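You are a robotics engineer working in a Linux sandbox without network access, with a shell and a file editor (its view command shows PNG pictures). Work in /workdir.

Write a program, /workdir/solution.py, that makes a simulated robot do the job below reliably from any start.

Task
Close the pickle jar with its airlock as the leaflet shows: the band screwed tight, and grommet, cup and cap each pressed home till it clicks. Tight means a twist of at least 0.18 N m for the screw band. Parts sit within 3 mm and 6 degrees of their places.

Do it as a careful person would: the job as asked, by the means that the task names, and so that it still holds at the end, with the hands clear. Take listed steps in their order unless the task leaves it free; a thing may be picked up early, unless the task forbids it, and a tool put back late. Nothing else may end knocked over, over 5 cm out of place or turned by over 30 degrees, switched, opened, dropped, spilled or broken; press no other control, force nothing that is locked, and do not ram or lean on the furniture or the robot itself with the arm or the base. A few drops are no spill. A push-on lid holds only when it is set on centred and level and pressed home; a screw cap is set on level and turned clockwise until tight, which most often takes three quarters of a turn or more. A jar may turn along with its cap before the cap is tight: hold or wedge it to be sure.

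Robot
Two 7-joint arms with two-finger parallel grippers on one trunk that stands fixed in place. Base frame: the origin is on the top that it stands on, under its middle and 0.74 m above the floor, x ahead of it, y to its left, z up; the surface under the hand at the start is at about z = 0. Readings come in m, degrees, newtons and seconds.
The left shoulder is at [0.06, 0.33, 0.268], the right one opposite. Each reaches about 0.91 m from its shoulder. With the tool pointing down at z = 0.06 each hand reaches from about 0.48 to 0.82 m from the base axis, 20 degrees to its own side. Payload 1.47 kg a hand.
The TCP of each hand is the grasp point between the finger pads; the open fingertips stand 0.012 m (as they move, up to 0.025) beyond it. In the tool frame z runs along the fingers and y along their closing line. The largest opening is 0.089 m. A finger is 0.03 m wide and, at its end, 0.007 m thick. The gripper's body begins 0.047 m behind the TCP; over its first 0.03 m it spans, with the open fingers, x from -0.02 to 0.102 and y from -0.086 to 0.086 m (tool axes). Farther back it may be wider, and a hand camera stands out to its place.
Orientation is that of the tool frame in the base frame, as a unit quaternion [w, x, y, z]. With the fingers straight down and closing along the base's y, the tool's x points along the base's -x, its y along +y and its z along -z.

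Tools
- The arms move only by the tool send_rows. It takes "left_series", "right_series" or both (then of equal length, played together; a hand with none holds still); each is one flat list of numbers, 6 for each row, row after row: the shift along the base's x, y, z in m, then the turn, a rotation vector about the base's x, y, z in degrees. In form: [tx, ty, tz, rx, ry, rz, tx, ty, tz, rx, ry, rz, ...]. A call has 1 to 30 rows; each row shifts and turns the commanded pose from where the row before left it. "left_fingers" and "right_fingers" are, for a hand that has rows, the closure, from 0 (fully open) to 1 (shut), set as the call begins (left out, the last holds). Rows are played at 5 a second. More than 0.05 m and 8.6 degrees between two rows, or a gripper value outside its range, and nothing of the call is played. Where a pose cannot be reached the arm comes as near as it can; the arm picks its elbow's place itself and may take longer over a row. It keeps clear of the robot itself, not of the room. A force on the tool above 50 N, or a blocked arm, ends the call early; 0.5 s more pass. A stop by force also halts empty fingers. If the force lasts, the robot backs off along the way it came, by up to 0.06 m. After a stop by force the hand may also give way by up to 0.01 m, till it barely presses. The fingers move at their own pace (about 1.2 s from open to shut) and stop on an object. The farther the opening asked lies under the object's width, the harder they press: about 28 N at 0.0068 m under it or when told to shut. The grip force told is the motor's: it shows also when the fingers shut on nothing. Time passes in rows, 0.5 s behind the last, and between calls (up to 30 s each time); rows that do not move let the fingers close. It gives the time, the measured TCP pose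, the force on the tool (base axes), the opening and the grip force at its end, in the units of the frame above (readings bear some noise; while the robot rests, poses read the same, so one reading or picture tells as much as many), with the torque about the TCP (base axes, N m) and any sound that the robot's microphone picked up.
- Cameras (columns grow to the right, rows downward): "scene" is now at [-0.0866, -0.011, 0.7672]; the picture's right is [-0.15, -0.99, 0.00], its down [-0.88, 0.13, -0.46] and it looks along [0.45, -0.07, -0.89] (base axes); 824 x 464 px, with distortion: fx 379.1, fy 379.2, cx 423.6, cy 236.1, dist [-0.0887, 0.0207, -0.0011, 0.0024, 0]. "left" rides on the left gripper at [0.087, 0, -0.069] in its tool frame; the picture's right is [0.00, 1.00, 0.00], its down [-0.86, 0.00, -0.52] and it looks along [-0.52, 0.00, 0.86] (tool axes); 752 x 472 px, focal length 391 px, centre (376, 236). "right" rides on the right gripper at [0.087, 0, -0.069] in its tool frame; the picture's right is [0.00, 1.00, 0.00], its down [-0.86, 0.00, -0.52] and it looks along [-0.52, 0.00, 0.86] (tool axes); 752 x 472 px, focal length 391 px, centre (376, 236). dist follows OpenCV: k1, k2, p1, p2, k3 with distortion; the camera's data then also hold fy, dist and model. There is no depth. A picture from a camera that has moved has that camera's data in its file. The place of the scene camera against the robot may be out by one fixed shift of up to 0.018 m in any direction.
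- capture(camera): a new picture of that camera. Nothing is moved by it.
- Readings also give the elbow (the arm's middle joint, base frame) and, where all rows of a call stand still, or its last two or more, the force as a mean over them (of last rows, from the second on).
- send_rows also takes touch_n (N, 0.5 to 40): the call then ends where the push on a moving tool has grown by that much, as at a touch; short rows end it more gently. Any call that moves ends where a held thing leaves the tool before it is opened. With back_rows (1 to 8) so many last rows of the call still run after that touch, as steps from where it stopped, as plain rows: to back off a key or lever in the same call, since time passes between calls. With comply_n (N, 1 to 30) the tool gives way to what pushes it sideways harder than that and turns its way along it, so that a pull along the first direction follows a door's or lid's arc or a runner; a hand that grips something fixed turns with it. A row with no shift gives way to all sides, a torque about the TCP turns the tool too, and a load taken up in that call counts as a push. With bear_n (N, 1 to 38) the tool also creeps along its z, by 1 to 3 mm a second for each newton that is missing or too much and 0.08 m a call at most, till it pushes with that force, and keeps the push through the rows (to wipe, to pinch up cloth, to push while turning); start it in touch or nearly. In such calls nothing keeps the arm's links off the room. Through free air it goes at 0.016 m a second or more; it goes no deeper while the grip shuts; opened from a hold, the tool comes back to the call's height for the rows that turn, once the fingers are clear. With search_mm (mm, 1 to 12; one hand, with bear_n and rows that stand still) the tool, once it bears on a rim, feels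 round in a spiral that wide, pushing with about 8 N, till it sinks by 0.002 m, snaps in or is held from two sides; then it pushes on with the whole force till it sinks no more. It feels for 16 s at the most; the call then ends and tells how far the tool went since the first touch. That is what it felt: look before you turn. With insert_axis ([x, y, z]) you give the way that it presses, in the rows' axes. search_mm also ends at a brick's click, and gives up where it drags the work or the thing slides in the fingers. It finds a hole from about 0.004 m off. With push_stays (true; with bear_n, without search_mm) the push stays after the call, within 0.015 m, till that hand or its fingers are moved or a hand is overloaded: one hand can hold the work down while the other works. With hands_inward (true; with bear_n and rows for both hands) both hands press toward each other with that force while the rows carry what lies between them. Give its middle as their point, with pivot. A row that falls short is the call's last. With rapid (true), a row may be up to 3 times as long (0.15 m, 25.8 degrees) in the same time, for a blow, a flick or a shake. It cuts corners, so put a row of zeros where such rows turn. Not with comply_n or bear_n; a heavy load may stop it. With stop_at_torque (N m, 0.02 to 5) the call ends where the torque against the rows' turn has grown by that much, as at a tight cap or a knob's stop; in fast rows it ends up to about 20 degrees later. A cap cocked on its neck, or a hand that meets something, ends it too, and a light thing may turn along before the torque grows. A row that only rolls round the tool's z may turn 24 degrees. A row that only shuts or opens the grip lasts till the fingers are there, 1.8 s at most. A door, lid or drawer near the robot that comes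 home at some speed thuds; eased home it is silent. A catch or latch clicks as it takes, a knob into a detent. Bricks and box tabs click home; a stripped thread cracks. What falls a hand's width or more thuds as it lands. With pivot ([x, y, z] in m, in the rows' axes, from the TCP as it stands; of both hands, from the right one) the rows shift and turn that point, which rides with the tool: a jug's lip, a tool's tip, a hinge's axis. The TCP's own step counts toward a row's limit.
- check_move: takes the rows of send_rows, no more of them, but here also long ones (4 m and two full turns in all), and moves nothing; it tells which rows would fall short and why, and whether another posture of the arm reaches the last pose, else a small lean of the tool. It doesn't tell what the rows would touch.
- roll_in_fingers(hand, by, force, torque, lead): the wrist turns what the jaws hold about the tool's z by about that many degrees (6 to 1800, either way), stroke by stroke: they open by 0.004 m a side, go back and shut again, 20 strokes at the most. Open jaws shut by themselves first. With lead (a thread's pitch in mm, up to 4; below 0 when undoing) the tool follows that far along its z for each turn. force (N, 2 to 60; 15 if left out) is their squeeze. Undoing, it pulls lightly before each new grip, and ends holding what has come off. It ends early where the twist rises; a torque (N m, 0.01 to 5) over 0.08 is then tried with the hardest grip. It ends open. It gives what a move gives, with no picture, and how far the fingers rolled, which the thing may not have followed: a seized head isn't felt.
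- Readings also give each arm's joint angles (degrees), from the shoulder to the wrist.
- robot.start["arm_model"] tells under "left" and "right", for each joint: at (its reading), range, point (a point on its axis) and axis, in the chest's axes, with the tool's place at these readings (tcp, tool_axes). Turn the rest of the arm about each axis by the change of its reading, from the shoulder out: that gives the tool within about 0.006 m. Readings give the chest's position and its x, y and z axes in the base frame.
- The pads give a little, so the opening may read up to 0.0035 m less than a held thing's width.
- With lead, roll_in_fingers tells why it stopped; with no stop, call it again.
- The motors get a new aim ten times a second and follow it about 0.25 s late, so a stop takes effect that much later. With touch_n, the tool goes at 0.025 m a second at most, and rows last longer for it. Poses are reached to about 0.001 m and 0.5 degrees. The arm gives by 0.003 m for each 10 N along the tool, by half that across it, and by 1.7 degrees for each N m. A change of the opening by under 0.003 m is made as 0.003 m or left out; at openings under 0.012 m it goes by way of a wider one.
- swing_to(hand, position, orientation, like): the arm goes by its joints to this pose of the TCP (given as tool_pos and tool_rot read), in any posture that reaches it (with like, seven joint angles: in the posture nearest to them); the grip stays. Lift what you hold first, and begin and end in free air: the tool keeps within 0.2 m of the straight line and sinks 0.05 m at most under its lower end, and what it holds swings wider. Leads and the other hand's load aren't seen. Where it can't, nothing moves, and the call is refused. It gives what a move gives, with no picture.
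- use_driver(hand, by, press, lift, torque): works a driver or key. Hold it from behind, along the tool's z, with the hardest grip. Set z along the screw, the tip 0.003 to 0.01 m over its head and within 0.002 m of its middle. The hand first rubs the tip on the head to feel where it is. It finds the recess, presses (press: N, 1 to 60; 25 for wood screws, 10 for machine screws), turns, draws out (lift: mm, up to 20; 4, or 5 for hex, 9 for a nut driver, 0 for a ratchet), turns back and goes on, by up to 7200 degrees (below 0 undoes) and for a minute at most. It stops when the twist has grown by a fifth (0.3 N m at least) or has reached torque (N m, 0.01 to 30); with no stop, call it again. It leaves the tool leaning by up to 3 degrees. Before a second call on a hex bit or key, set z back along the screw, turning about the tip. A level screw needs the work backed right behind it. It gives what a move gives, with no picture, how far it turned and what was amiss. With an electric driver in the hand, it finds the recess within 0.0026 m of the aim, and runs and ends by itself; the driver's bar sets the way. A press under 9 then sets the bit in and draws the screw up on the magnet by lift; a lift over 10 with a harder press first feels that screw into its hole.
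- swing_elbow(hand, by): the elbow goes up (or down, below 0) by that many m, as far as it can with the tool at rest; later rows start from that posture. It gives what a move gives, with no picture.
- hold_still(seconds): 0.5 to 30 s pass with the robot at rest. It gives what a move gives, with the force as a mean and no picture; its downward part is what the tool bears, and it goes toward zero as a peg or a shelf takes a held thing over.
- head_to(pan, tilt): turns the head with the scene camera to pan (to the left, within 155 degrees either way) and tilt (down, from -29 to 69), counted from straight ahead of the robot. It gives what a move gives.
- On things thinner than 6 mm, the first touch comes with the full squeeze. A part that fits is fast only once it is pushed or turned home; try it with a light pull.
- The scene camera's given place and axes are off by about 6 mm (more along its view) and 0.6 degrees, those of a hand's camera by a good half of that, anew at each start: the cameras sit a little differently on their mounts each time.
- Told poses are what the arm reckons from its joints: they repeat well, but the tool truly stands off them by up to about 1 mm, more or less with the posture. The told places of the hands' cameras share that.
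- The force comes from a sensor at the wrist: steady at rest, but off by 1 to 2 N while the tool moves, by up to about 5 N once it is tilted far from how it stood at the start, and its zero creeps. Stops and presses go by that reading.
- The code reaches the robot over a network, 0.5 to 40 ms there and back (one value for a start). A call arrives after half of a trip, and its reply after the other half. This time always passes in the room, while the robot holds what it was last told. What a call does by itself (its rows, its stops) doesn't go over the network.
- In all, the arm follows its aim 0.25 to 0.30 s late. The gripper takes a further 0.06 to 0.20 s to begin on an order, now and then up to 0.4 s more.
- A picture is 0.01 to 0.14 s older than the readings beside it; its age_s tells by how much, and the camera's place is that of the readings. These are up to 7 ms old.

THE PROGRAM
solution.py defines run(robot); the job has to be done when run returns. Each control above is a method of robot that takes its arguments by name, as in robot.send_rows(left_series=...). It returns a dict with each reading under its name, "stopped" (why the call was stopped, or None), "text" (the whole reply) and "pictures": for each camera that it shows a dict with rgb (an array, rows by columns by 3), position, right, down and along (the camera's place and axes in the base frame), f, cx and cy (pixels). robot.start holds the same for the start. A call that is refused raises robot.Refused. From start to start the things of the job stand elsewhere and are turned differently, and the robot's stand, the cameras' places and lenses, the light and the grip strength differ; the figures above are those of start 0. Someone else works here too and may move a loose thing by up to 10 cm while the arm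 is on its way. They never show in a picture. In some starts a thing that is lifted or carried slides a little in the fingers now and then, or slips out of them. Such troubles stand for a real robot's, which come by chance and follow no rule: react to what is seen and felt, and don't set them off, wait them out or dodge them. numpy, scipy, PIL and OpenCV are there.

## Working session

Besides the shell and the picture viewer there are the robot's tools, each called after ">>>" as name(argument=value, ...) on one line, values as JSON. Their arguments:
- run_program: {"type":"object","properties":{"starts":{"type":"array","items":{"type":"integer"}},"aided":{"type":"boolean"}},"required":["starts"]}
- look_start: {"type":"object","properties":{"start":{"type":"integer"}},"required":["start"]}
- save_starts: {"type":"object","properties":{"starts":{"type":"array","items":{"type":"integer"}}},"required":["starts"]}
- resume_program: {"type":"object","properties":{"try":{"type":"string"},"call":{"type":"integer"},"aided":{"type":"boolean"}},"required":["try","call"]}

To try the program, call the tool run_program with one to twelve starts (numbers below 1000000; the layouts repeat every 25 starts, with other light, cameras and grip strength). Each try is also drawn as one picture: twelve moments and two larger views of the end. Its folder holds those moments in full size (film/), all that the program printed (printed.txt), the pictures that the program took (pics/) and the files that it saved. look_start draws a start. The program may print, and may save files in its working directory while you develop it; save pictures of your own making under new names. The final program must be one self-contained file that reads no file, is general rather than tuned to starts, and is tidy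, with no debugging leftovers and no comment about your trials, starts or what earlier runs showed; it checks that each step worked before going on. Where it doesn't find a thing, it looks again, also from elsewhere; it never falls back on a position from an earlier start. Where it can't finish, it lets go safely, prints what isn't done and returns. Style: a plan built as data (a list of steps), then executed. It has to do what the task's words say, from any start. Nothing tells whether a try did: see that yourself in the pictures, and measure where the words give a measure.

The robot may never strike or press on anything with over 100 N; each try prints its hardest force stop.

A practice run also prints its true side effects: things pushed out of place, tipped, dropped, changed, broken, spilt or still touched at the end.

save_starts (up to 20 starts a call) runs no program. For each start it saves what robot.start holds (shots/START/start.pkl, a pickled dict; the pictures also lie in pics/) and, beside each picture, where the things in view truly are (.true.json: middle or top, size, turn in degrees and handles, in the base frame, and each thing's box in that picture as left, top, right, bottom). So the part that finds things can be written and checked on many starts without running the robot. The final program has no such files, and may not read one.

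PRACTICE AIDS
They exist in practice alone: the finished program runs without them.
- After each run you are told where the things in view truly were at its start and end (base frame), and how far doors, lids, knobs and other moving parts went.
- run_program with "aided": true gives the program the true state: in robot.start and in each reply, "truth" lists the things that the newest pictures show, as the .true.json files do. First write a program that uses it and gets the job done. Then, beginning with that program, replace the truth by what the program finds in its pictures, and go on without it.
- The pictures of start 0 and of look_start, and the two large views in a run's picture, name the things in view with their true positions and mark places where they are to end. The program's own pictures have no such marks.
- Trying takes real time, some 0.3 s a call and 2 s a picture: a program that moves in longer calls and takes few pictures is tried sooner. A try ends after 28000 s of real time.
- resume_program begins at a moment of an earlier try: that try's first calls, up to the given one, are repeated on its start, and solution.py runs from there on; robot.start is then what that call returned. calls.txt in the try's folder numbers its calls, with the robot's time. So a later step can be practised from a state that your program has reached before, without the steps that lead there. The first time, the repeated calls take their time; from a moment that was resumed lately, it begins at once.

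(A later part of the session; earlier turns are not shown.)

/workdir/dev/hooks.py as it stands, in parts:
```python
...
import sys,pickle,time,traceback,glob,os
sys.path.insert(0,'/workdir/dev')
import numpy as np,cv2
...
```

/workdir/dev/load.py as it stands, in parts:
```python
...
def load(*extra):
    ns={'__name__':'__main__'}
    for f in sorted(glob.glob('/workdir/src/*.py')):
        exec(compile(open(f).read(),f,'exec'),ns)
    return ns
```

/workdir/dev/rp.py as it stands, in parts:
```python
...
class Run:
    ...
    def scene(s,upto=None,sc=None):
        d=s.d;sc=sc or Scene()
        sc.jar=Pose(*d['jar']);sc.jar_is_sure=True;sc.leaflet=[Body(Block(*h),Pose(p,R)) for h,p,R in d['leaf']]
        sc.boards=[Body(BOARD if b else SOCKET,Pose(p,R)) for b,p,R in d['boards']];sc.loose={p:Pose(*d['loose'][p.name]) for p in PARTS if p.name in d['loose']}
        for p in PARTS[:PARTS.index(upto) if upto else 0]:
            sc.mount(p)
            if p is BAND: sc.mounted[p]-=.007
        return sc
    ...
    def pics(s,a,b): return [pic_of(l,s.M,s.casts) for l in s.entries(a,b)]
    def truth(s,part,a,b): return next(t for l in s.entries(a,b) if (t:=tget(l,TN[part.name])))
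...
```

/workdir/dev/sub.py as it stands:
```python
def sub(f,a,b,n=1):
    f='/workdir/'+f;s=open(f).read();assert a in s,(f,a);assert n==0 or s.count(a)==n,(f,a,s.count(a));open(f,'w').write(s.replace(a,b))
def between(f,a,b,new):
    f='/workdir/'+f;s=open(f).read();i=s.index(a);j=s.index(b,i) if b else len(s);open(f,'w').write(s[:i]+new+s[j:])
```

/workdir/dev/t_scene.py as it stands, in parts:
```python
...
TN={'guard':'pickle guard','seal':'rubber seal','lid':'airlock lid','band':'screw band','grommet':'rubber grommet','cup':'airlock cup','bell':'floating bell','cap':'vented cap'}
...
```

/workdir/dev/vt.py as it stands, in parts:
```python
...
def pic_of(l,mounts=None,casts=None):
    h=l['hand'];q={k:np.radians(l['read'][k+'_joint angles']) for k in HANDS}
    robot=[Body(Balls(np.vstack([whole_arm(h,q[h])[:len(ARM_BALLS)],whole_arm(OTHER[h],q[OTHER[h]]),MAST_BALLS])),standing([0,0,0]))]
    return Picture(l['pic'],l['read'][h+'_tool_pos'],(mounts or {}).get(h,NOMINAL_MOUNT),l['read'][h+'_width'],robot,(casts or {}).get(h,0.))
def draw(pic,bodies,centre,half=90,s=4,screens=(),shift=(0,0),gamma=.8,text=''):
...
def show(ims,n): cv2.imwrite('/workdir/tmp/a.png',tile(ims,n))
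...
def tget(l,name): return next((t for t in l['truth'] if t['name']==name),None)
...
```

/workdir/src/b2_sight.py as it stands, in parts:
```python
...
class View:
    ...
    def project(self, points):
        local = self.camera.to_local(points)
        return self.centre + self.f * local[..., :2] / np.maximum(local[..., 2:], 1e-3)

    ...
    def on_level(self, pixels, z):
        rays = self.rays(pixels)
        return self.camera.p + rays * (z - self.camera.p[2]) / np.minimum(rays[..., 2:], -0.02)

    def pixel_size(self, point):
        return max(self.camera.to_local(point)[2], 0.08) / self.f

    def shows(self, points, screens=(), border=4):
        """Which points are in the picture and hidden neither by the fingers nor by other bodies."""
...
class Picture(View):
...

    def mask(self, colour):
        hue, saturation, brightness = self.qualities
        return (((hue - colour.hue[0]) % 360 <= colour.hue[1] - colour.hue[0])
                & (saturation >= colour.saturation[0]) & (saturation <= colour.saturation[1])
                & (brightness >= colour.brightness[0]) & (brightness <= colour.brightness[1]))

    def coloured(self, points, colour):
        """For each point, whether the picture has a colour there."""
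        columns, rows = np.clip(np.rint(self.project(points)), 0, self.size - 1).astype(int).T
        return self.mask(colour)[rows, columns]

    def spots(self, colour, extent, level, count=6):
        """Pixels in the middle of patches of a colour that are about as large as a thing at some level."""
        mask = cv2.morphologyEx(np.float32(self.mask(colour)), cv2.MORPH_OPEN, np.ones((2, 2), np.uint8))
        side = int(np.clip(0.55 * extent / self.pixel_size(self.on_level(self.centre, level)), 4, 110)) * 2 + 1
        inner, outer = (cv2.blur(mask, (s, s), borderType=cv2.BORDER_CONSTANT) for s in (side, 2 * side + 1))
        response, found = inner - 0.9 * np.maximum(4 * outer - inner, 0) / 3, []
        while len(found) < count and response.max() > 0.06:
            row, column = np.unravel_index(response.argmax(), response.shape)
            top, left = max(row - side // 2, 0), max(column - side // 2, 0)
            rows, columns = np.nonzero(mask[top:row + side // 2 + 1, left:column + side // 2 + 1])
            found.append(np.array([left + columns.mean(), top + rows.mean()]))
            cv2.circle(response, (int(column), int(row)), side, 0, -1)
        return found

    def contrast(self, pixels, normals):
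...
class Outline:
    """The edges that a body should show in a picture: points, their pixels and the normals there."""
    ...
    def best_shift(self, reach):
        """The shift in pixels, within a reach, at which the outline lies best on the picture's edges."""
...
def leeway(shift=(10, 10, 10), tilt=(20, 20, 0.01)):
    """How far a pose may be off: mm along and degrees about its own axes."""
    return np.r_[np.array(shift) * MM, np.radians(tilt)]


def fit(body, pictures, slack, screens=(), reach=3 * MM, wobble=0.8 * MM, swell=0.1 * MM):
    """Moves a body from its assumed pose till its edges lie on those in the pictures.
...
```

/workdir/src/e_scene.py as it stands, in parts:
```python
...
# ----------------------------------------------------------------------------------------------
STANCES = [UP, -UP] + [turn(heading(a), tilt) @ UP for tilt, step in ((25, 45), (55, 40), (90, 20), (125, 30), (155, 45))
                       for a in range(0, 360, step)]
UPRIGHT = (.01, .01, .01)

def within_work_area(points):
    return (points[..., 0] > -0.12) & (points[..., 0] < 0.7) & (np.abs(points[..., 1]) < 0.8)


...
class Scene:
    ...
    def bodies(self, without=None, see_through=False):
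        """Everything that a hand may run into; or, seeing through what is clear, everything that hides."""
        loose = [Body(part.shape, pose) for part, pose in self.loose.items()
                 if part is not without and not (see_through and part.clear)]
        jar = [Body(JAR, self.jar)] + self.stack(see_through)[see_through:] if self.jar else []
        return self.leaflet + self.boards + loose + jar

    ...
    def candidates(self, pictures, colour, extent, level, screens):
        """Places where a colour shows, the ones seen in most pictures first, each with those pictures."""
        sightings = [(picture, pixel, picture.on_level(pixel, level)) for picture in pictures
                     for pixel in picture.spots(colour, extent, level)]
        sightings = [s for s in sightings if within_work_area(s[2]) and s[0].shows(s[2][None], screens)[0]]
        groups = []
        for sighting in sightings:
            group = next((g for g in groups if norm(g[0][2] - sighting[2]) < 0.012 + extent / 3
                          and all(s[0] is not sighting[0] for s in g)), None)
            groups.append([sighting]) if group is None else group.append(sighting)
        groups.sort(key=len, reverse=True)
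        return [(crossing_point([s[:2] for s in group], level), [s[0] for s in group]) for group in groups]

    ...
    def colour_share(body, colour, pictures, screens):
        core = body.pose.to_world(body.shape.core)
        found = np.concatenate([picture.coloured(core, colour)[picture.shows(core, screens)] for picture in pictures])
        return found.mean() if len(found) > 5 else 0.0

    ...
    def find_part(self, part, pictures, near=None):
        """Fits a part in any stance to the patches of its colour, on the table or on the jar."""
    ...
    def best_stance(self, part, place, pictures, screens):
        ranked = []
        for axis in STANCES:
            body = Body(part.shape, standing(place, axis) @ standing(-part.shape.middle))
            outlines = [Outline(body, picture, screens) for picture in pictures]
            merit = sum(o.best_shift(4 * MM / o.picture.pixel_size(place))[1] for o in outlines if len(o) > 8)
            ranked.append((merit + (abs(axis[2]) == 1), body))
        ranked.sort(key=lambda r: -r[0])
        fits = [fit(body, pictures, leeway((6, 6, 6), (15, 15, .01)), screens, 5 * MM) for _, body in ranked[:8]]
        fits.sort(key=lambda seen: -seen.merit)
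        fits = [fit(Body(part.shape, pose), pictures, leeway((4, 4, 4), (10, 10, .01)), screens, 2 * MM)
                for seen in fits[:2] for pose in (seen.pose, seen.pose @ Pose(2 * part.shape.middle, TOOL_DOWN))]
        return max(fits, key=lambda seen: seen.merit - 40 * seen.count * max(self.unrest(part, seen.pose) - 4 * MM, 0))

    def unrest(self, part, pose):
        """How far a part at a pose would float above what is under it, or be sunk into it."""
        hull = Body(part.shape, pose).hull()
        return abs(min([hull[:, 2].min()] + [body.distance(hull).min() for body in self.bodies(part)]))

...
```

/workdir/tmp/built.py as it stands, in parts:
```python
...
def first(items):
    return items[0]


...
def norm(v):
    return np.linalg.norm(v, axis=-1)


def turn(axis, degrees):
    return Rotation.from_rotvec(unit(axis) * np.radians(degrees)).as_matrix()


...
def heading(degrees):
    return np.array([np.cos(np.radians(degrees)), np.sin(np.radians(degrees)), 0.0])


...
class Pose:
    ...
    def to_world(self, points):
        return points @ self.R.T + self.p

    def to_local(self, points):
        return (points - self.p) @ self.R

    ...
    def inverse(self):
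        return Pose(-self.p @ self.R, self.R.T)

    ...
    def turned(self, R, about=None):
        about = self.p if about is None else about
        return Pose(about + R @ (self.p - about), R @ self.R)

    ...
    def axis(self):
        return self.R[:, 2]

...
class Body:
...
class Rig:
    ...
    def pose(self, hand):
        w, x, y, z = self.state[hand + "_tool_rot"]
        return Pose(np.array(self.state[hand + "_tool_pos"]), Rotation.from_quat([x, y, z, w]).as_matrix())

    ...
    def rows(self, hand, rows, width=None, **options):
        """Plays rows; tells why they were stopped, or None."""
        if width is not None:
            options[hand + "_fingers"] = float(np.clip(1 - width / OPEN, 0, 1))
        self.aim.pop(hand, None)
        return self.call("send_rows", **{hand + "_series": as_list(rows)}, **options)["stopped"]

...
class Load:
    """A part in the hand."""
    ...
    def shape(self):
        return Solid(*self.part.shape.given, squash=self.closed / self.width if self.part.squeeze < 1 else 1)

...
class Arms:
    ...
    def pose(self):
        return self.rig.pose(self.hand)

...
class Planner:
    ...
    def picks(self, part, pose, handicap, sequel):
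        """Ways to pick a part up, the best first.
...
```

View /workdir/tmp/a.png

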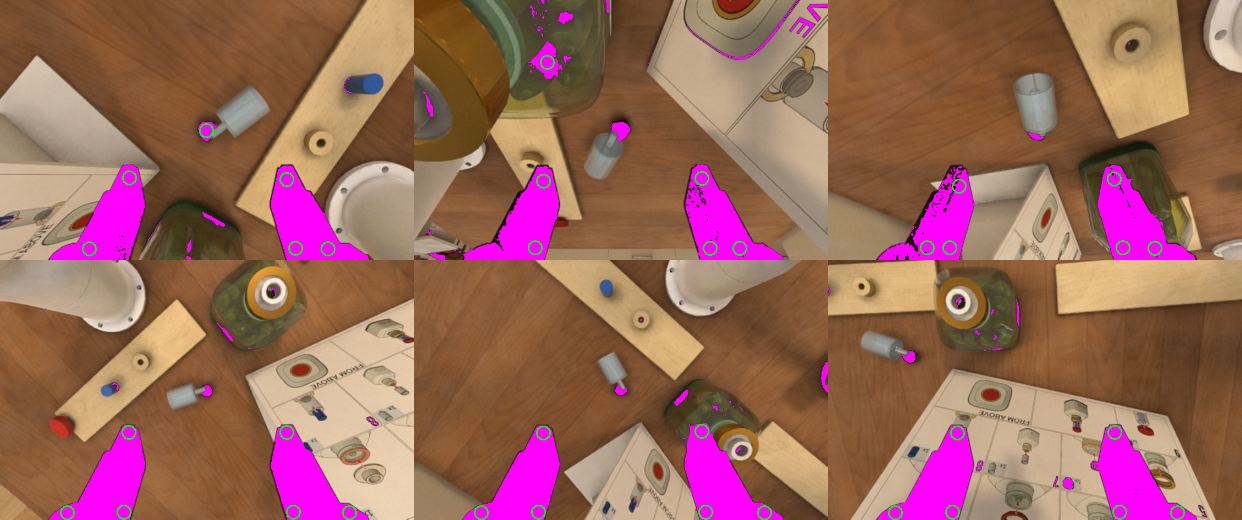

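```bash
cd /workdir && cat > /tmp/e1.py <<'E'
import sys;sys.path.insert(0,'/workdir/dev')
from sub import *
sub('src/b2_sight.py','''    def spots(self, colour, extent, level, count=6):
        """Pixels in the middle of patches of a colour that are about as large as a thing at some level."""''','''    def spots(self, colour, extent, level):
        """Pixels in the middle of patches of a colour that are about as large as a thing at some level, the best first."""''')
sub('src/b2_sight.py','''        response, found = inner - 0.9 * np.maximum(4 * outer - inner, 0) / 3, []
        while len(found) < count and response.max() > 0.06:
            row, column = np.unravel_index(response.argmax(), response.shape)
''','''        response = inner - 0.9 * np.maximum(4 * outer - inner, 0) / 3
        for _ in range(40):
            row, column = np.unravel_index(response.argmax(), response.shape)
            if response[row, column] < 0.06:
                break
''')
sub('src/b2_sight.py','''            found.append(np.array([left + columns.mean(), top + rows.mean()]))
            cv2.circle(response, (int(column), int(row)), side, 0, -1)
        return found
''','''            yield np.array([left + columns.mean(), top + rows.mean()])
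            cv2.circle(response, (int(column), int(row)), side, 0, -1)
''')
sub('src/e_scene.py','''        sightings = [(picture, pixel, picture.on_level(pixel, level)) for picture in pictures
                     for pixel in picture.spots(colour, extent, level)]
        sightings = [s for s in sightings if within_work_area(s[2]) and s[0].shows(s[2][None], screens)[0]]
        groups = []
''','''        sightings, groups = [], []
        for picture in pictures:
            spots = ((picture, pixel, picture.on_level(pixel, level)) for pixel in picture.spots(colour, extent, level))
            sightings += islice((s for s in spots if within_work_area(s[2]) and picture.shows(s[2][None], screens)[0]), 5)
''')
sub('src/e_scene.py','''        loose = [Body(part.shape, pose) for part, pose in self.loose.items()
                 if part is not without and not (see_through and part.clear)]
''','''        loose = [Body(part.shape, pose) for part, pose in self.loose.items() if part is not without]
''')
E
python /tmp/e1.py; cd dev; cat > t11.py <<'E'
from rp import *
for run,part,sets in (('035_start14',GROMMET,[(191,198),(200,202),(204,221)]),('035_start11',SEAL,[(85,87),(89,104),(158,164),(518,522)])):
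    r=Run(run);sc=r.scene(part);print(run,sc.loose[part].p*1000,sc.loose[part].tilt)
    ref=sc.find_part(part,r.pics(518,522)).pose if part is SEAL else sc.loose[part]
    for a,b in sets:
        P=r.pics(a,b);t=r.truth(part,a,b);print(a,b,len(P),'true',np.array(t['centre'])*1000,t['tilt'])
        screens=sc.screens(part)
        for level in (0.017,part.seat):
            for place,showing in sc.candidates(P,part.colour,part.shape.extent,level,screens)[:5]:
                if norm((place-t['centre']))<.03:
                    showing=sorted(showing,key=lambda p:norm(p.camera.p-place))[:3]
                    seen=sc.best_stance(part,place,showing,screens)
                    for seen in seen,fit(Body(part.shape,ref),showing,leeway((2,2,2),(3,3,.01)),screens):
                        print('   ',level,place*1000,len(showing),'->',seen.pose.p*1000,seen.pose.axis*10,'%.0f sup %.2f n %d col %.2f unrest %.1f'%(seen.pose.tilt,seen.support,seen.count,sc.colour_share(Body(part.shape,seen.pose),part.colour,showing,screens),1000*sc.unrest(part,seen.pose)))
E
OMP_NUM_THREADS=1 python t11.py
```

```text
035_start14 [ 301.5 -312.    10.1] 54.89058126132411
191 198 3 true [ 301. -312.   10.] 56
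    0.017 [ 302.3 -309.3   16.5] 3 -> [ 302.2 -311.7    9.7] [-8.4  1.1  5.3] 58 sup 0.65 n 143 col 1.00 unrest 0.5
    0.017 [ 302.3 -309.3   16.5] 3 -> [ 302.1 -311.7    9.8] [-8.4  1.   5.4] 58 sup 0.68 n 143 col 1.00 unrest 0.5
200 202 2 true [ 301. -312.   10.] 56
    0.017 [ 302.  -310.    14.1] 2 -> [ 302.1 -311.9    7.3] [-7.8  1.2  6.1] 52 sup 0.61 n 74 col 0.97 unrest 3.2
    0.017 [ 302.  -310.    14.1] 2 -> [ 301.7 -311.9    9.3] [-8.1  1.   5.7] 55 sup 0.59 n 76 col 0.97 unrest 1.1
204 221 6 true [ 301. -312.   10.] 56
    0.017 [ 302.1 -310.8   11.1] 2 -> [ 301.5 -312.2    9.9] [-8.8  1.1  4.6] 62 sup 0.54 n 74 col 1.00 unrest 0.4
    0.017 [ 302.1 -310.8   11.1] 2 -> [ 301.6 -312.1    9.6] [-8.2  1.   5.6] 56 sup 0.62 n 81 col 0.99 unrest 0.8
035_start11 [279.9 -15.    8.7] 21.35224495893055
85 87 2 true [ 225. -171.  156.] 109
    0.139 [ 222.6 -172.3  157.2] 2 -> [ 225.1 -168.9  157.8] [-5.8 -6.   5.5] 57 sup 0.42 n 199 col 0.57 unrest 0.4
    0.139 [ 222.6 -172.3  157.2] 2 -> [ 225.2 -171.   154.9] [-5.6 -7.6 -3.3] 109 sup 0.66 n 210 col 1.00 unrest 0.8
89 104 5 true [ 225. -171.  156.] 109
    0.139 [ 223.5 -172.7  157.6] 2 -> [ 223.  -175.2  154.1] [-5.9 -8.1 -0.1] 91 sup 0.38 n 356 col 0.61 unrest 1.7
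    0.139 [ 223.5 -172.7  157.6] 2 -> [ 224.9 -171.2  154.5] [-5.7 -7.6 -3.2] 109 sup 0.65 n 374 col 1.00 unrest 0.3
158 164 4 true [ 225. -171.  156.] 109
    0.139 [ 223.7 -172.5  157.3] 3 -> [ 224.7 -170.9  155.9] [-4.7 -7.1 -5.3] 122 sup 0.42 n 575 col 0.96 unrest 3.1
    0.139 [ 223.7 -172.5  157.3] 3 -> [ 225.2 -170.9  155.2] [-5.7 -7.6 -3.2] 108 sup 0.61 n 569 col 1.00 unrest 0.7
518 522 3 true [ 225. -171.  156.] 109
    0.139 [ 221.4 -175.9  154.2] 2 -> [ 224.9 -171.2  154.4] [-5.5 -7.6 -3.4] 110 sup 0.60 n 463 col 1.00 unrest 0.7
    0.139 [ 221.4 -175.9  154.2] 2 -> [ 224.9 -171.2  154.4] [-5.5 -7.6 -3.4] 110 sup 0.60 n 463 col 1.00 unrest 0.7
    0.139 [ 229.8 -162.4  139. ] 1 -> [ 230.  -165.8  135.3] [5.3 7.  4.8] 61 sup 0.53 n 84 col 1.00 unrest 1.7
    0.139 [ 229.8 -162.4  139. ] 1 -> [ 225.3 -171.3  155.3] [-5.7 -7.6 -3.2] 109 sup 0.66 n 141 col 1.00 unrest 0.6
```

```bash
cd /workdir && cat > /tmp/e1.py <<'E'
import sys;sys.path.insert(0,'/workdir/dev')
from sub import *
between('src/e_scene.py','STANCES = ','UPRIGHT =','''STANCES = [UP, -UP] + [turn(heading(a), tilt) @ UP for tilt in range(15, 180, 15)
                       for a in np.linspace(0, 360, int(24 * np.sin(np.radians(tilt))), endpoint=False)]
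''')
between('src/e_scene.py','''            outlines = [Outline(body, picture, screens) for picture in pictures]''','''        fits.sort(key''','''            core, merit = body.pose.to_world(part.shape.core), 0.7 * (abs(axis[2]) == 1)
            for picture in pictures:
                outline = Outline(body, picture, screens)
                if len(outline) > 8:
                    shift, edges = outline.best_shift(4 * MM / picture.pixel_size(place))
                    merit += edges + 0.3 * picture.coloured(core, part.colour, shift).mean()
            ranked.append((merit, body))
        ranked.sort(key=lambda r: -r[0])
        fits = [fit(body, pictures, leeway((6, 6, 6), (15, 15, .01)), screens, 5 * MM) for _, body in ranked[:10]]
''')
sub('src/b2_sight.py','''    def coloured(self, points, colour):
        """For each point, whether the picture has a colour there."""
        columns, rows = np.clip(np.rint(self.project(points)), 0, self.size - 1).astype(int).T
        return self.mask(colour)[rows, columns]
''','''    def coloured(self, points, colour, shift=0.0):
        """For each point, whether the picture has a colour there, or some pixels aside."""
        columns, rows = np.clip(np.rint(self.project(points) + shift), 0, self.size - 1).astype(int).T
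        return self.mask(colour, (rows, columns))
''')
sub('src/b2_sight.py','''    def mask(self, colour):
        hue, saturation, brightness = self.qualities
''','''    def mask(self, colour, where=...):
        hue, saturation, brightness = (quality[where] for quality in self.qualities)
''')
E
python /tmp/e1.py; cd dev; time OMP_NUM_THREADS=1 python t11.py | awk '!/^   /{print;n=0} /^   /{if(n++%2==0)print}'
```

```text
035_start14 [ 301.5 -312.    10.1] 54.89058126132411
191 198 3 true [ 301. -312.   10.] 56
    0.017 [ 302.3 -309.3   16.5] 3 -> [ 302.1 -311.7    9.7] [-8.4  1.   5.3] 58 sup 0.68 n 146 col 1.00 unrest 0.5
200 202 2 true [ 301. -312.   10.] 56
    0.017 [ 302.  -310.    14.1] 2 -> [ 302.2 -311.8    7.2] [-7.7  0.7  6.3] 51 sup 0.63 n 72 col 1.00 unrest 3.4
204 221 6 true [ 301. -312.   10.] 56
    0.017 [ 302.1 -310.8   11.1] 2 -> [ 301.5 -312.2    9.4] [-8.4  1.2  5.2] 58 sup 0.60 n 75 col 0.99 unrest 0.7
035_start11 [279.9 -15.    8.7] 21.35224495893055
85 87 2 true [ 225. -171.  156.] 109
    0.139 [ 222.6 -172.3  157.2] 2 -> [ 225.1 -170.9  155.9] [-5.7 -7.5 -3.3] 109 sup 0.68 n 212 col 1.00 unrest 0.5
89 104 5 true [ 225. -171.  156.] 109
    0.139 [ 223.5 -172.7  157.6] 2 -> [ 224.9 -171.1  154.4] [-5.7 -7.6 -3.2] 109 sup 0.68 n 374 col 1.00 unrest 0.4
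158 164 4 true [ 225. -171.  156.] 109
    0.139 [ 223.7 -172.5  157.3] 3 -> [ 225.2 -170.8  155.4] [-5.7 -7.6 -3.2] 108 sup 0.62 n 575 col 1.00 unrest 0.8
518 522 3 true [ 225. -171.  156.] 109
    0.139 [ 221.4 -175.9  154.2] 2 -> [ 224.9 -171.3  154.4] [-5.6 -7.6 -3.4] 110 sup 0.60 n 465 col 1.00 unrest 0.8
    0.139 [ 229.8 -162.4  139. ] 1 -> [ 225.6 -170.8  154.2] [-5.6 -7.6 -3.2] 109 sup 0.65 n 146 col 1.00 unrest 1.3
real	0m18.852s
user	0m18.398s
sys	0m0.332s
```

```bash
cd /workdir/dev; time (OMP_NUM_THREADS=1 python t_scene.py 0 > ../tmp/s0.txt & OMP_NUM_THREADS=1 python t_scene.py 1 > ../tmp/s1.txt; wait); cat ../tmp/s0.txt ../tmp/s1.txt | grep -o -E "^start[0-9]+|[a-z]+ [0-9.]+/-?[0-9]+/[0-9.]+!!|[a-z]+ NONE|near|t[0-9]+\.[0-9]$" | tr '\n' ' ' | sed 's/start/\nstart/g'
```

```text
start26 t2.5 near t35.5 
start34 t2.5 near t34.2 
start39 t2.3 near bell 2.8/8/0.92!! t31.4 
start52 t2.4 cup 4.0/-0/0.64!! near t36.0 
start56 t2.5 near t37.4 
start60 t2.5 near t31.8 
start65 t2.3 near t19.7 
start69 t2.4 near bell 4.0/12/0.97!! t33.2 
start73 t2.5 near t31.8 
start29 t2.5 near t31.7 
start36 t2.5 near guard 2.9/-1/0.63!! t31.3 
start43 t2.4 guard 5.9/2/0.84!! seal 4.3/1/0.88!! lid 5.4/0/0.88!! bell 4.1/-1/0.81!! cap 5.5/2/0.84!! near t28.6 
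start53 t2.4 near t33.8 
start58 t2.4 near t30.5 
start62 t2.3 near t29.7 
start66 t2.5 near cap 3.3/6/0.66!! t36.5 
start71 t2.3 near t30.5 
start74 t2.4 near t30.8 
real	4m58.959s
user	9m39.691s
sys	0m3.749s
```

```bash
cd /workdir/dev; cat > t13.py <<'E'
import pickle,glob,numpy as np,sys,re
np.set_printoptions(precision=0,suppress=True,linewidth=160)
for d in sorted(glob.glob('/workdir/runs/'+sys.argv[1]+'*')):
    try: L=pickle.load(open(d+'/log.pkl','rb'))
    except Exception: continue
    last={};out=[];handled=set()
    for l in L:
        m=re.findall(r'take:(\w+)/measure_hold',l['tag'])
        handled|=set(m)
        for t in l['truth'] or []:
            n=t['name'];c=np.array(t['centre'])
            if n in last and np.linalg.norm(c-last[n])>.006 and not any(h in n for h in handled): out.append(f"{n} moved {np.linalg.norm(c-last[n])*1000:.0f} at {l['call']} {l['tag'][:30]}")
            last[n]=c
    H=[np.array(re.findall(r'in tool \[(.*?)\]',x)[0].split(),float) for x in open(d+'/log.txt') if ' hold ' in x]
    print(d.split('/')[-1],out,[round(float(np.linalg.norm(a-b)),1) for a,b in zip(H[::2],H[1::2]) if np.linalg.norm(a-b)>1.5])
E
python t13.py 03[35]
```

```text
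033_start0 [] []
033_start1 [] []
033_start3 [] []
033_start4 ['airlock cup moved 85 at 199 /mount:grommet/take:grommet'] []
035_start10 ['rubber grommet moved 56 at 216 /mount:grommet/locate:grommet'] [1.9]
035_start11 [] [15.7]
035_start12 [] []
035_start13 ['screw band moved 30 at 125 /mount:band/take:band'] []
035_start14 [] [19.5]
035_start15 [] [2.6, 1.6, 6.5]
035_start16 [] []
035_start5 ['vented cap moved 291 at 393 /mount:cap/locate:cap', 'vented cap moved 51 at 395 /mount:cap/locate:cap', 'vented cap moved 431 at 397 /mount:cap/locate:cap/survey', 'vented cap moved 253 at 399 /mount:cap/locate:cap/survey', 'vented cap moved 152 at 401 /mount:cap/locate:cap/survey', 'vented cap moved 467 at 410 /mount:cap/locate:cap/survey', 'vented cap moved 446 at 428 /mount:cap/locate:cap/survey', 'vented cap moved 343 at 431 /mount:cap/locate:cap/survey', 'vented cap moved 282 at 433 /mount:cap/locate:cap/survey', 'vented cap moved 334 at 435 /mount:cap/locate:cap/survey', 'vented cap moved 452 at 438 /mount:cap/locate:cap/survey', 'vented cap moved 246 at 440 /mount:cap/locate:cap/survey', 'vented cap moved 508 at 447 /mount:cap/locate:cap/survey', 'vented cap moved 412 at 463 /mount:cap/locate:cap/survey', 'vented cap moved 342 at 467 /mount:cap/locate:cap/survey'] [2.6]
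035_start6 [] [18.9, 16.7]
035_start7 [] [6.9, 6.2, 9.9, 11.5, 8.9]
035_start8 ['rubber seal moved 24 at 70 /mount:seal/locate:seal', 'airlock lid moved 9 at 70 /mount:seal/locate:seal', 'screw band moved 9 at 70 /mount:seal/locate:seal', 'lid board moved 10 at 70 /mount:seal/locate:seal'] []
035_start9 [] []
```

```bash
cd /workdir; for s in 6 7 15; do echo "-- $s"; grep -E " hold |== mount" runs/035_start$s/log.txt | sed -E 's/ cpu [0-9]+//; s/^\[[0-9]+\|[0-9]+\] //' | cut -c1-110 | awk '/==/{printf "\n%s:",$3;next}{sub(/ hold /,"");sub(/in tool/,"T");sub(/ n [0-9]+/,"");printf " |%s",$0}'; echo; done
```

```text
-- 6

guard: |True err [0.1 0.1 0.3] tilt 0/0 T [-0.5 -0.1 23.7] sup 0.58 slid 0.61 |True err [-0.5  0.1 -0. ] tilt 0/0 T [-0.5 -0.  23.8] sup 0.55 slid 0.60
seal: |True err [ 0.1  0.4 -0.3] tilt 0/0 T [ 0.2 -0.  23.1] sup 0.54 slid 0.55 |True err [-0.3 -0.4  0.3] tilt 0/0 T [ 0.3 -0.  23.2] sup 0.60 slid 0.62
lid: |True err [-0.  -0.3  0.5] tilt 0/0 T [-0.6 -0.1 23.9] sup 0.43 slid 0.48 |True err [-0.3 -0.5 -0.2] tilt 0/0 T [-0.4 -0.  24.4] sup 0.61 slid 0.66
band: |True err [ 0.   0.  -0.1] tilt 1/0 T [-0.2 -0.  17.9] sup 0.60 slid 0.61 |True err [ 0.3 -0.6  0.5] tilt 0/1 T [-0.1 -0.  17.8] sup 0.68 slid 0.69
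grommet: |True err [-0.4  1.   0.1] tilt 0/0 T [-0.4  0.  24.4] sup 0.57 slid 0.59 |True err [ 0.2  0.2 -0.1] tilt 0/0 T [-0.4  0.  24.5] sup 0.64 slid 0.67
cup: |True err [-0.2 -0.2 -0.3] tilt 90/90 T [ 9.  -0.  21.5] sup 0.63 slid 0.64 |True err [ 0.1 -0.1  0.4] tilt 0/0 T [ 9.   0.2 21.4] sup 0.45 slid 0.47
bell: |True err [-0.2 -0.7  0.4] tilt 90/88 T [ 3.   0.1 22.6] sup 0.67 slid 0.68
bell: |True err [ 0.6 -0.6 -0.8] tilt 92/88 T [-15.9  -0.3  23.1] sup 0.68 slid 0.77 |True err [-0.1 -1.1 -0.8] tilt 0/4 T [-15.9  -0.2  23.1] sup 0.84 slid 0.85
cap: |True err [ 0.3  0.1 -0.2] tilt 21/21 T [ 0.2 -0.1 18.7] sup 0.72 slid 0.72 |True err [-0.4  0.1 -0.3] tilt 0/0 T [ 0.2 -0.  18.7] sup 0.69 slid 0.70
-- 7

guard: |True err [-0.5  0.3 -0.8] tilt 0/0 T [-0.9 -0.1 24.3] sup 0.54 slid 0.54
guard: |True err [0.9 0.5 0.4] tilt 0/0 T [-0.2 -0.1 23.6] sup 0.59 slid 0.60 |True err [ 0.3 -0.5  0.3] tilt 0/0 T [-0.4 -0.  23.6] sup 0.53 slid 0.57
seal: |True err [ 0.1 -0.5 -0.5] tilt 0/0 T [-0.8 -0.  24.9] sup 0.52 slid 0.53 |True err [ 0.5 -1.2 -0.9] tilt 0/0 T [-0.8  0.  24.8] sup 0.43 slid 0.48
lid: |True err [ 0.   0.1 -0.3] tilt 0/0 T [-0.4 -0.1 24.9] sup 0.55 slid 0.58 |True err [ 0.2 -0.8 -0.2] tilt 0/0 T [-0.4 -0.1 25.1] sup 0.58 slid 0.60
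band: |True err [-0.9  0.1 -0.3] tilt 1/0 T [ 0.4 -0.1 18.2] sup 0.59 slid 0.61 |True err [-0.6  0.1 -0.5] tilt 0/1 T [ 0.4 -0.  18.1] sup 0.63 slid 0.62
grommet: |True err [-0.1  0.1  0.1] tilt 0/0 T [ 0.2 -0.  24.3] sup 0.62 slid 0.65 |True err [0.2 0.1 0.1] tilt 0/0 T [ 0.2 -0.  24.2] sup 0.53 slid 0.55
cup: |True err [-0.2 -0.   1. ] tilt 90/91 T [10.   0.1 22.9] sup 0.73 slid 0.73 |True err [0.2 0.4 0. ] tilt 0/0 T [10.   0.1 22.8] sup 0.59 slid 0.61
bell: |True err [-0.1  0.4 -0.3] tilt 0/0 T [-0.4 -0.1 27.8] sup 0.79 slid 0.85 |True err [ 0.5 -0.3 -0.6] tilt 0/0 T [-0.3 -0.  27.8] sup 0.78 slid 0.83
cap: |True err [ 0.3 -0.4  0.1] tilt 17/17 T [-0.3  0.  18.9] sup 0.74 slid 0.74 |True err [ 0.6 -0.3  0.7] tilt 0/0 T [-0.2 -0.  18.9] sup 0.72 slid 0.72
-- 15

guard: |True err [ 0.3 -0.2  0.6] tilt 0/0 T [-0.3  0.2 23.4] sup 0.52 slid 0.59 |True err [-0.1 -0.4  0.2] tilt 0/0 T [-0.4 -0.  23.5] sup 0.59 slid 0.64
seal: |True err [ 0.9 -0.1 -0.2] tilt 0/1 T [11.2  0.1 23.9] sup 0.46 slid 0.46 |True err [ 0.5 -0.5  0.1] tilt 0/1 T [11.2  0.  23.9] sup 0.54 slid 0.54
lid: |True err [1.  1.6 1.1] tilt 0/0 T [10.   0.  25.9] sup 0.60 slid 0.63 |True err [-0.3  1.4  0.7] tilt 3/4 T [12.4 -0.3 26.9] sup 0.50 slid 0.63
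band: |True err [-0.6 -0.6  0.1] tilt 0/0 T [ 0.2  0.  18.1] sup 0.64 slid 0.64 |True err [ 0.7 -0.8  1.8] tilt 0/0 T [ 0.2 -0.  18.1] sup 0.66 slid 0.67
grommet: |True err [ 1.1 -1.   0.6] tilt 0/0 T [ 0.2 -0.1 24.1] sup 0.67 slid 0.69 |True err [-0.2 -0.   0.6] tilt 0/1 T [ 0.9 -0.1 25.5] sup 0.60 slid 0.62
cup: |True err [-0.3 -0.6  0. ] tilt 90/90 T [-2.3 -0.1 14.2] sup 0.71 slid 0.73 |True err [0.3 3.8 1.6] tilt 2/1 T [-2.7 -0.1 14.5] sup 0.37 slid 0.48
bell: |True err [-6.7  0.5 -0.8] tilt 91/88 T [-19.7  -0.2  27.5] sup 0.68 slid 0.81 |True err [  0.1   7.  -11.4] tilt 3/6 T [-24.7  -0.3  31.6] sup 0.56 slid 0.80
cap: |True err [-0.4 -0.7  1.2] tilt 0/0 T [-0.3 -0.1 18.8] sup 0.78 slid 0.80 |True err [-1.   0.3 -0.3] tilt 0/0 T [-0.2 -0.1 18.7] sup 0.76 slid 0.77
cap: |True err [0.3 0.3 1.3] tilt 11/11 T [ 0.4 -0.  19. ] sup 0.81 slid 0.81 |True err [-0.1 -0.4  2. ] tilt 0/1 T [ 0.4 -0.  19. ] sup 0.71 slid 0.70
```

```bash
cd /workdir; sed -n '/== mount cup/,/== mount cap/p' runs/035_start15/log.txt | grep -v "rows {}" | cut -c1-170; cd dev; cat > t11.py <<'E'
from rp import *
ims=[]
for run,names in(('035_start15',('cup','bell')),('035_start6',('bell',))):
  r=Run(run)
  for l in r.L:
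    if 'measure_hold' in l['tag'] and any(n in l['tag'] for n in names):
        part=next(p for p in PARTS if p.name in l['tag']);t=tget(l,TN[part.name]);p=pic_of(l,r.M,r.casts)
        ims.append(draw(p,[],t['centre'],half=100,s=1.5,text=f"{l['call']} {np.round(p.tool.to_local(np.array(t['centre']))*1000)}"))
show(ims,4)
E
OMP_NUM_THREADS=1 python t11.py
```

```text
[248|412] == mount cup cpu 38
[254|420] LOCATE cup [ 271.5 -136.4   19.2] err [ 1.5 -0.4  0.2] tilt 90/90
[254|420]  picks 3 1s left cost 3.3 lean -60 at [-14.2   0.    5.4] w 0.038 open 0.056 q [ 73.   7.   3. 124. -41.  47. 100.]
[259|432]  hover err [ 0.3 -1.2  0.1] tilt 90/90 sup 0.89 n 211
[261|439]  felt, left 0.8
[264|443]  hold True err [-0.3 -0.6  0. ] tilt 90/90 in tool [-2.3 -0.1 14.2] sup 0.71 n 182 slid 0.73
[272|452]  see grommet True err [ 1.3 -0.2  0.9] tilt 0/0 off [0.1 0.1 1. ] sup 0.73 n 349 tower sup 0.67 n 543
[274|454]  hold True err [0.3 3.8 1.6] tilt 2/1 in tool [-2.7 -0.1 14.5] sup 0.37 n 171 slid 0.48
[276|455]    rows {'touch_n': 3.5} p [195.   87.3 206.2] F [-0.5, -0.2, -0.5] Mz -0.04 w 0.0376  w 6 (left hand): the force on the tool changed by as much as was asked
[277|457]    rows {'touch_n': 3.5} p [195.   87.2 206.2] F [-0.4, -0.1, -0.7] Mz -0.03 w 0.0376  w 3 (left hand): the force on the tool changed by as much as was asked
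[277|458]  felt, left 23.4
[278|458]    rows {'bear_n': 8, 'search_mm': 3} p [194.4  90.6 187.9] F [-0.5, 0.0, 1.2] Mz -0.04 w 0.0376   row 5 (left hand): it sank and bears again, or is held from t
[285|474]  see cup True err [ 1.3 -0.7  0.5] tilt 1/0 off [ 0.1 -1.2  1.6] sup 0.55 n 455 tower sup 0.51 n 470
[285|474] == press cup cpu 44
[292|482]  see cup True err [ 0.6 -0.5  0.4] tilt 1/0 off [-0.  -0.5  1.4] sup 0.56 n 682 tower sup 0.53 n 951
[294|484]    rows {'touch_n': 3.5} p [193.8 101.6 241.7] F [-0.3, 0.1, 0.7] Mz 0.02 w 0.0216   17 (left hand): the force on the tool changed by as much as was asked
[295|488]    rows {'touch_n': 3.5} p [193.5 101.7 241.7] F [-0.1, -0.1, 0.7] Mz 0.02 w 0.0216  w 4 (left hand): the force on the tool changed by as much as was asked
[295|489]  felt, left 5.4
[302|498] == mount bell cpu 46
[309|509] LOCATE bell [ 236.1 -174.4   10.5] err [ 1.1 -0.4  0.5] tilt 90/88
[309|509]  picks 18 16s left cost 4.5 lean 75 at [20.2  0.  20.5] w 0.021 open 0.039 q [64. 22. -1. 98. 15. 67. 57.]
[313|533]  hover err [-0.2 -0.1  0.4] tilt 90/88 sup 0.66 n 103
[315|540]  felt, left 0.8
[318|544]  hold True err [-6.7  0.5 -0.8] tilt 91/88 in tool [-19.7  -0.2  27.5] sup 0.68 n 89 slid 0.81
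[326|554]  see cup True err [1.2 0.1 1.3] tilt 1/0 off [ 0.2 -0.4  1.3] sup 0.67 n 313 tower sup 0.63 n 365
[328|556]  hold True err [  0.1   7.  -11.4] tilt 3/6 in tool [-24.7  -0.3  31.6] sup 0.56 n 90 slid 0.80
[330|557]    rows {'touch_n': 3.5} p [194.7  79.5 242.2] F [-0.5, -1.2, -0.8] Mz -0.03 w 0.0209   21 (left hand): the force on the tool changed by as much as was asked
[331|562]    rows {'touch_n': 3.5} p [194.7  79.5 242.2] F [-0.6, -1.0, -1.0] Mz -0.06 w 0.0209  w 3 (left hand): the force on the tool changed by as much as was asked
[331|563]  felt, left 4.4
[337|568]  see bell True err [0.8 0.1 0.7] tilt 1/0 off [ 0.1 -2.5  0.8] sup 0.80 n 112 tower sup 0.59 n 476
[337|568] == mount cap cpu 65
```

View /workdir/tmp/a.png

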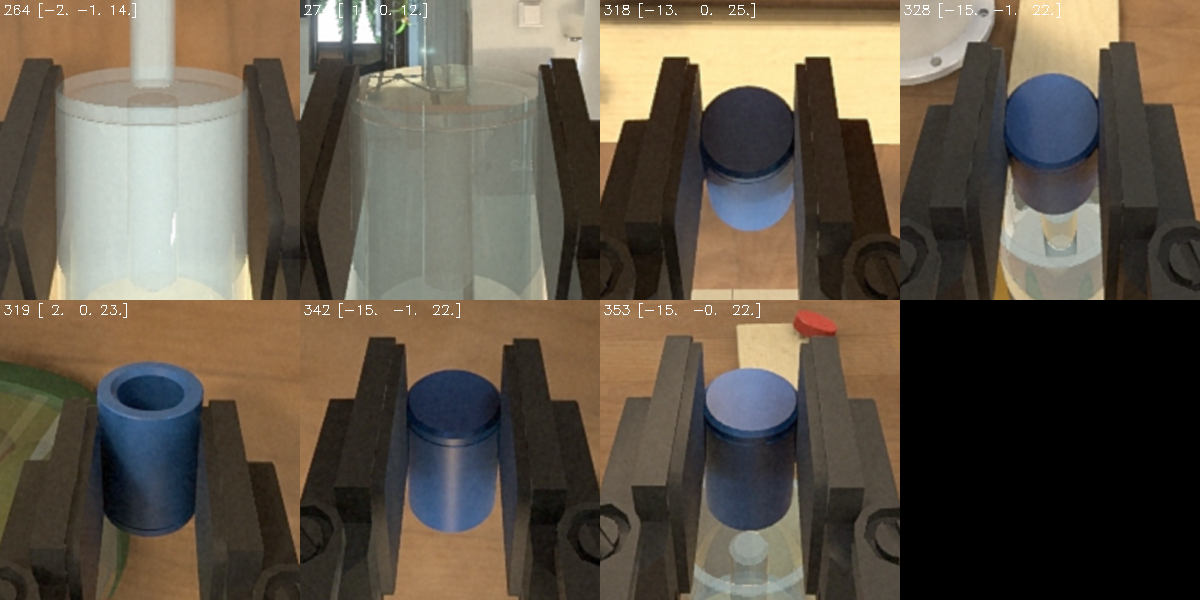

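```bash
cd /workdir/dev; cat > t14.py <<'E'
from rp import *
import glob,re
def cases(run):
    r=Run(run);out=[];txt=open(f'/workdir/runs/{run}/log.txt').read().split('\n');g=None;G={}
    for x in txt:
        m=re.match(r'\[(\d+)\|\d+\]  picks.* lean (\S+) at \[(.*?)\] w (\S+)',x)
        if m: G[int(m[1])]=(float(m[2]),np.array(m[3].split(),float)*MM,float(m[4]))
    for l in r.L:
        m=re.findall(r'(?:take|set_on):(\w+)/measure_hold',l['tag']) or (['cap'] if run=='035_start5' and l['call'] in(393,395,397,401,463) else [])
        if not m: continue
        part=next(p for p in PARTS if p.name==m[0]);t=tget(l,TN[part.name])
        if not t: continue
        lean,p,w=G[max(k for k in G if k<l['call'])]
        best=None
        for s in(1,-1):
            R=turn(EY,s*lean)@TOOL_DOWN
            if abs(lean)<1 or np.sign(R[2,0])==np.sign(lean): best=R
        hold=Pose(p,best).inverse();pic=pic_of(l,r.M,r.casts)
        out.append((run[9:],l['call'],part,Load(part,hold,w,l['read'][l['hand']+'_width']),pic,t))
    return out
def measure(load,picture):
    shape,expected=load.shape(),picture.tool@load.hold
    swell=0.8*MM
    seen=fit(Body(shape,expected),[picture],leeway((.5,.5,.8),(.01,.2,.01)),swell=swell)
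    slack=leeway((1.2,.5,6) if expected.tilt<35 else (3,.5,3),(.01,8,.01))
    slid=max((fit(Body(shape,expected.turned(turn(expected.R[:,1],a))),[picture],slack,reach=9*MM,swell=swell) for a in (0,-14,14,-28,28)),key=lambda f:f.support)
    return seen,slid
if __name__=='__main__':
  for run in [g.split('/')[-1] for g in sorted(glob.glob('/workdir/runs/035_*'))][int(sys.argv[1])::2]:
    for s,call,part,load,pic,t in cases(run):
        seen,slid=measure(load,pic);e=lambda f:pic.tool.R.T@(f.pose.p-t['centre'])*1000
        ch=slid if slid.support>seen.support+.07 else seen
        if ch is slid or norm(e(ch))>2 or abs(ch.pose.tilt-t['tilt'])>3: print(s,call,part.name,'seen',e(seen),'%.0f %.2f'%(seen.pose.tilt,seen.support),'slid',e(slid),'%.0f %.2f'%(slid.pose.tilt,slid.support),'true',t['tilt'],'*' if ch is slid else '')
E
(OMP_NUM_THREADS=1 python t14.py 0 & OMP_NUM_THREADS=1 python t14.py 1; wait) | sort -n
```

```text
5 349 bell seen [ 0.5  0.5 -0.1] 0 0.69 slid [ 0.9  0.5 -0.1] 7 0.76 true 0 *
5 359 bell seen [-1.1 -0.3  1. ] 1 0.62 slid [-0.6 -0.2  0.6] 2 0.76 true 6 *
5 463 cap seen [0.9 1.  0.4] 34 0.24 slid [1.  0.5 0.8] 45 0.45 true 41 *
5 517 cap seen [-1.6 -0.5  2. ] 1 0.64 slid [-1.  -0.5  1.3] 2 0.73 true 2 *
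6 342 bell seen [-0.   0.4  0. ] 90 0.67 slid [-0.2  0.5  0. ] 88 0.79 true 88 *
6 353 bell seen [ 0.  -0.1  0.3] 2 0.73 slid [-0.2 -0.1  0.5] 1 0.84 true 4 *
7 345 bell seen [-0.4  0.3  0.5] 0 0.71 slid [-0.   0.3  0. ] 1 0.81 true 0 *
8 312 bell seen [0.5 0.6 0.1] 0 0.66 slid [ 0.4  0.6 -0.1] 3 0.79 true 0 *
8 322 bell seen [-0.2 -0.4 -0.3] 4 0.72 slid [-0.3 -0.5 -0.5] 0 0.80 true 3 *
10 397 bell seen [-0.1 -0.9  0.6] 4 0.69 slid [-0.2 -0.8  0.3] 0 0.79 true 3 *
11 534 seal seen [ 6.3 -1.4 -2.7] 109 0.30 slid [ 3.  -1.6 -4.4] 126 0.54 true 127 *
12 320 bell seen [0.5 0.1 0.4] 0 0.67 slid [0.4 0.1 0.2] 3 0.75 true 0 *
13 316 bell seen [-0.2  0.1 -0.1] 0 0.68 slid [-0.3  0.  -0.3] 3 0.81 true 0 *
13 326 bell seen [ 0.4 -0.3  0.1] 1 0.66 slid [ 0.3 -0.3 -0.1] 5 0.77 true 1 *
15 115 lid seen [-2.8 -0.5  0.9] 0 0.48 slid [-2.4 -0.5  1.3] 3 0.61 true 4 *
15 274 cup seen [-3.9 -0.5  2.4] 0 0.40 slid [-3.5 -0.9  2.1] 24 0.61 true 1 *
15 318 bell seen [-2.6 -0.2 -0.7] 90 0.68 slid [-2.9 -0.4 -0.5] 91 0.80 true 88 *
15 328 bell seen [-0.8  0.6  2. ] 2 0.71 slid [-2.5  0.6  3.6] 3 0.81 true 6 *
16 149 band seen [-1.9 -0.   2. ] 1 0.58 slid [-2.1 -0.1  2.2] 2 0.62 true 1 
16 159 band seen [-2.3  0.6  1.9] 0 0.63 slid [-2.6  0.6  2.2] 1 0.64 true 1 
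16 72 seal seen [ 0.3  0.2 -0.6] 0 0.49 slid [1.2 0.2 3.2] 9 0.57 true 0 *
```

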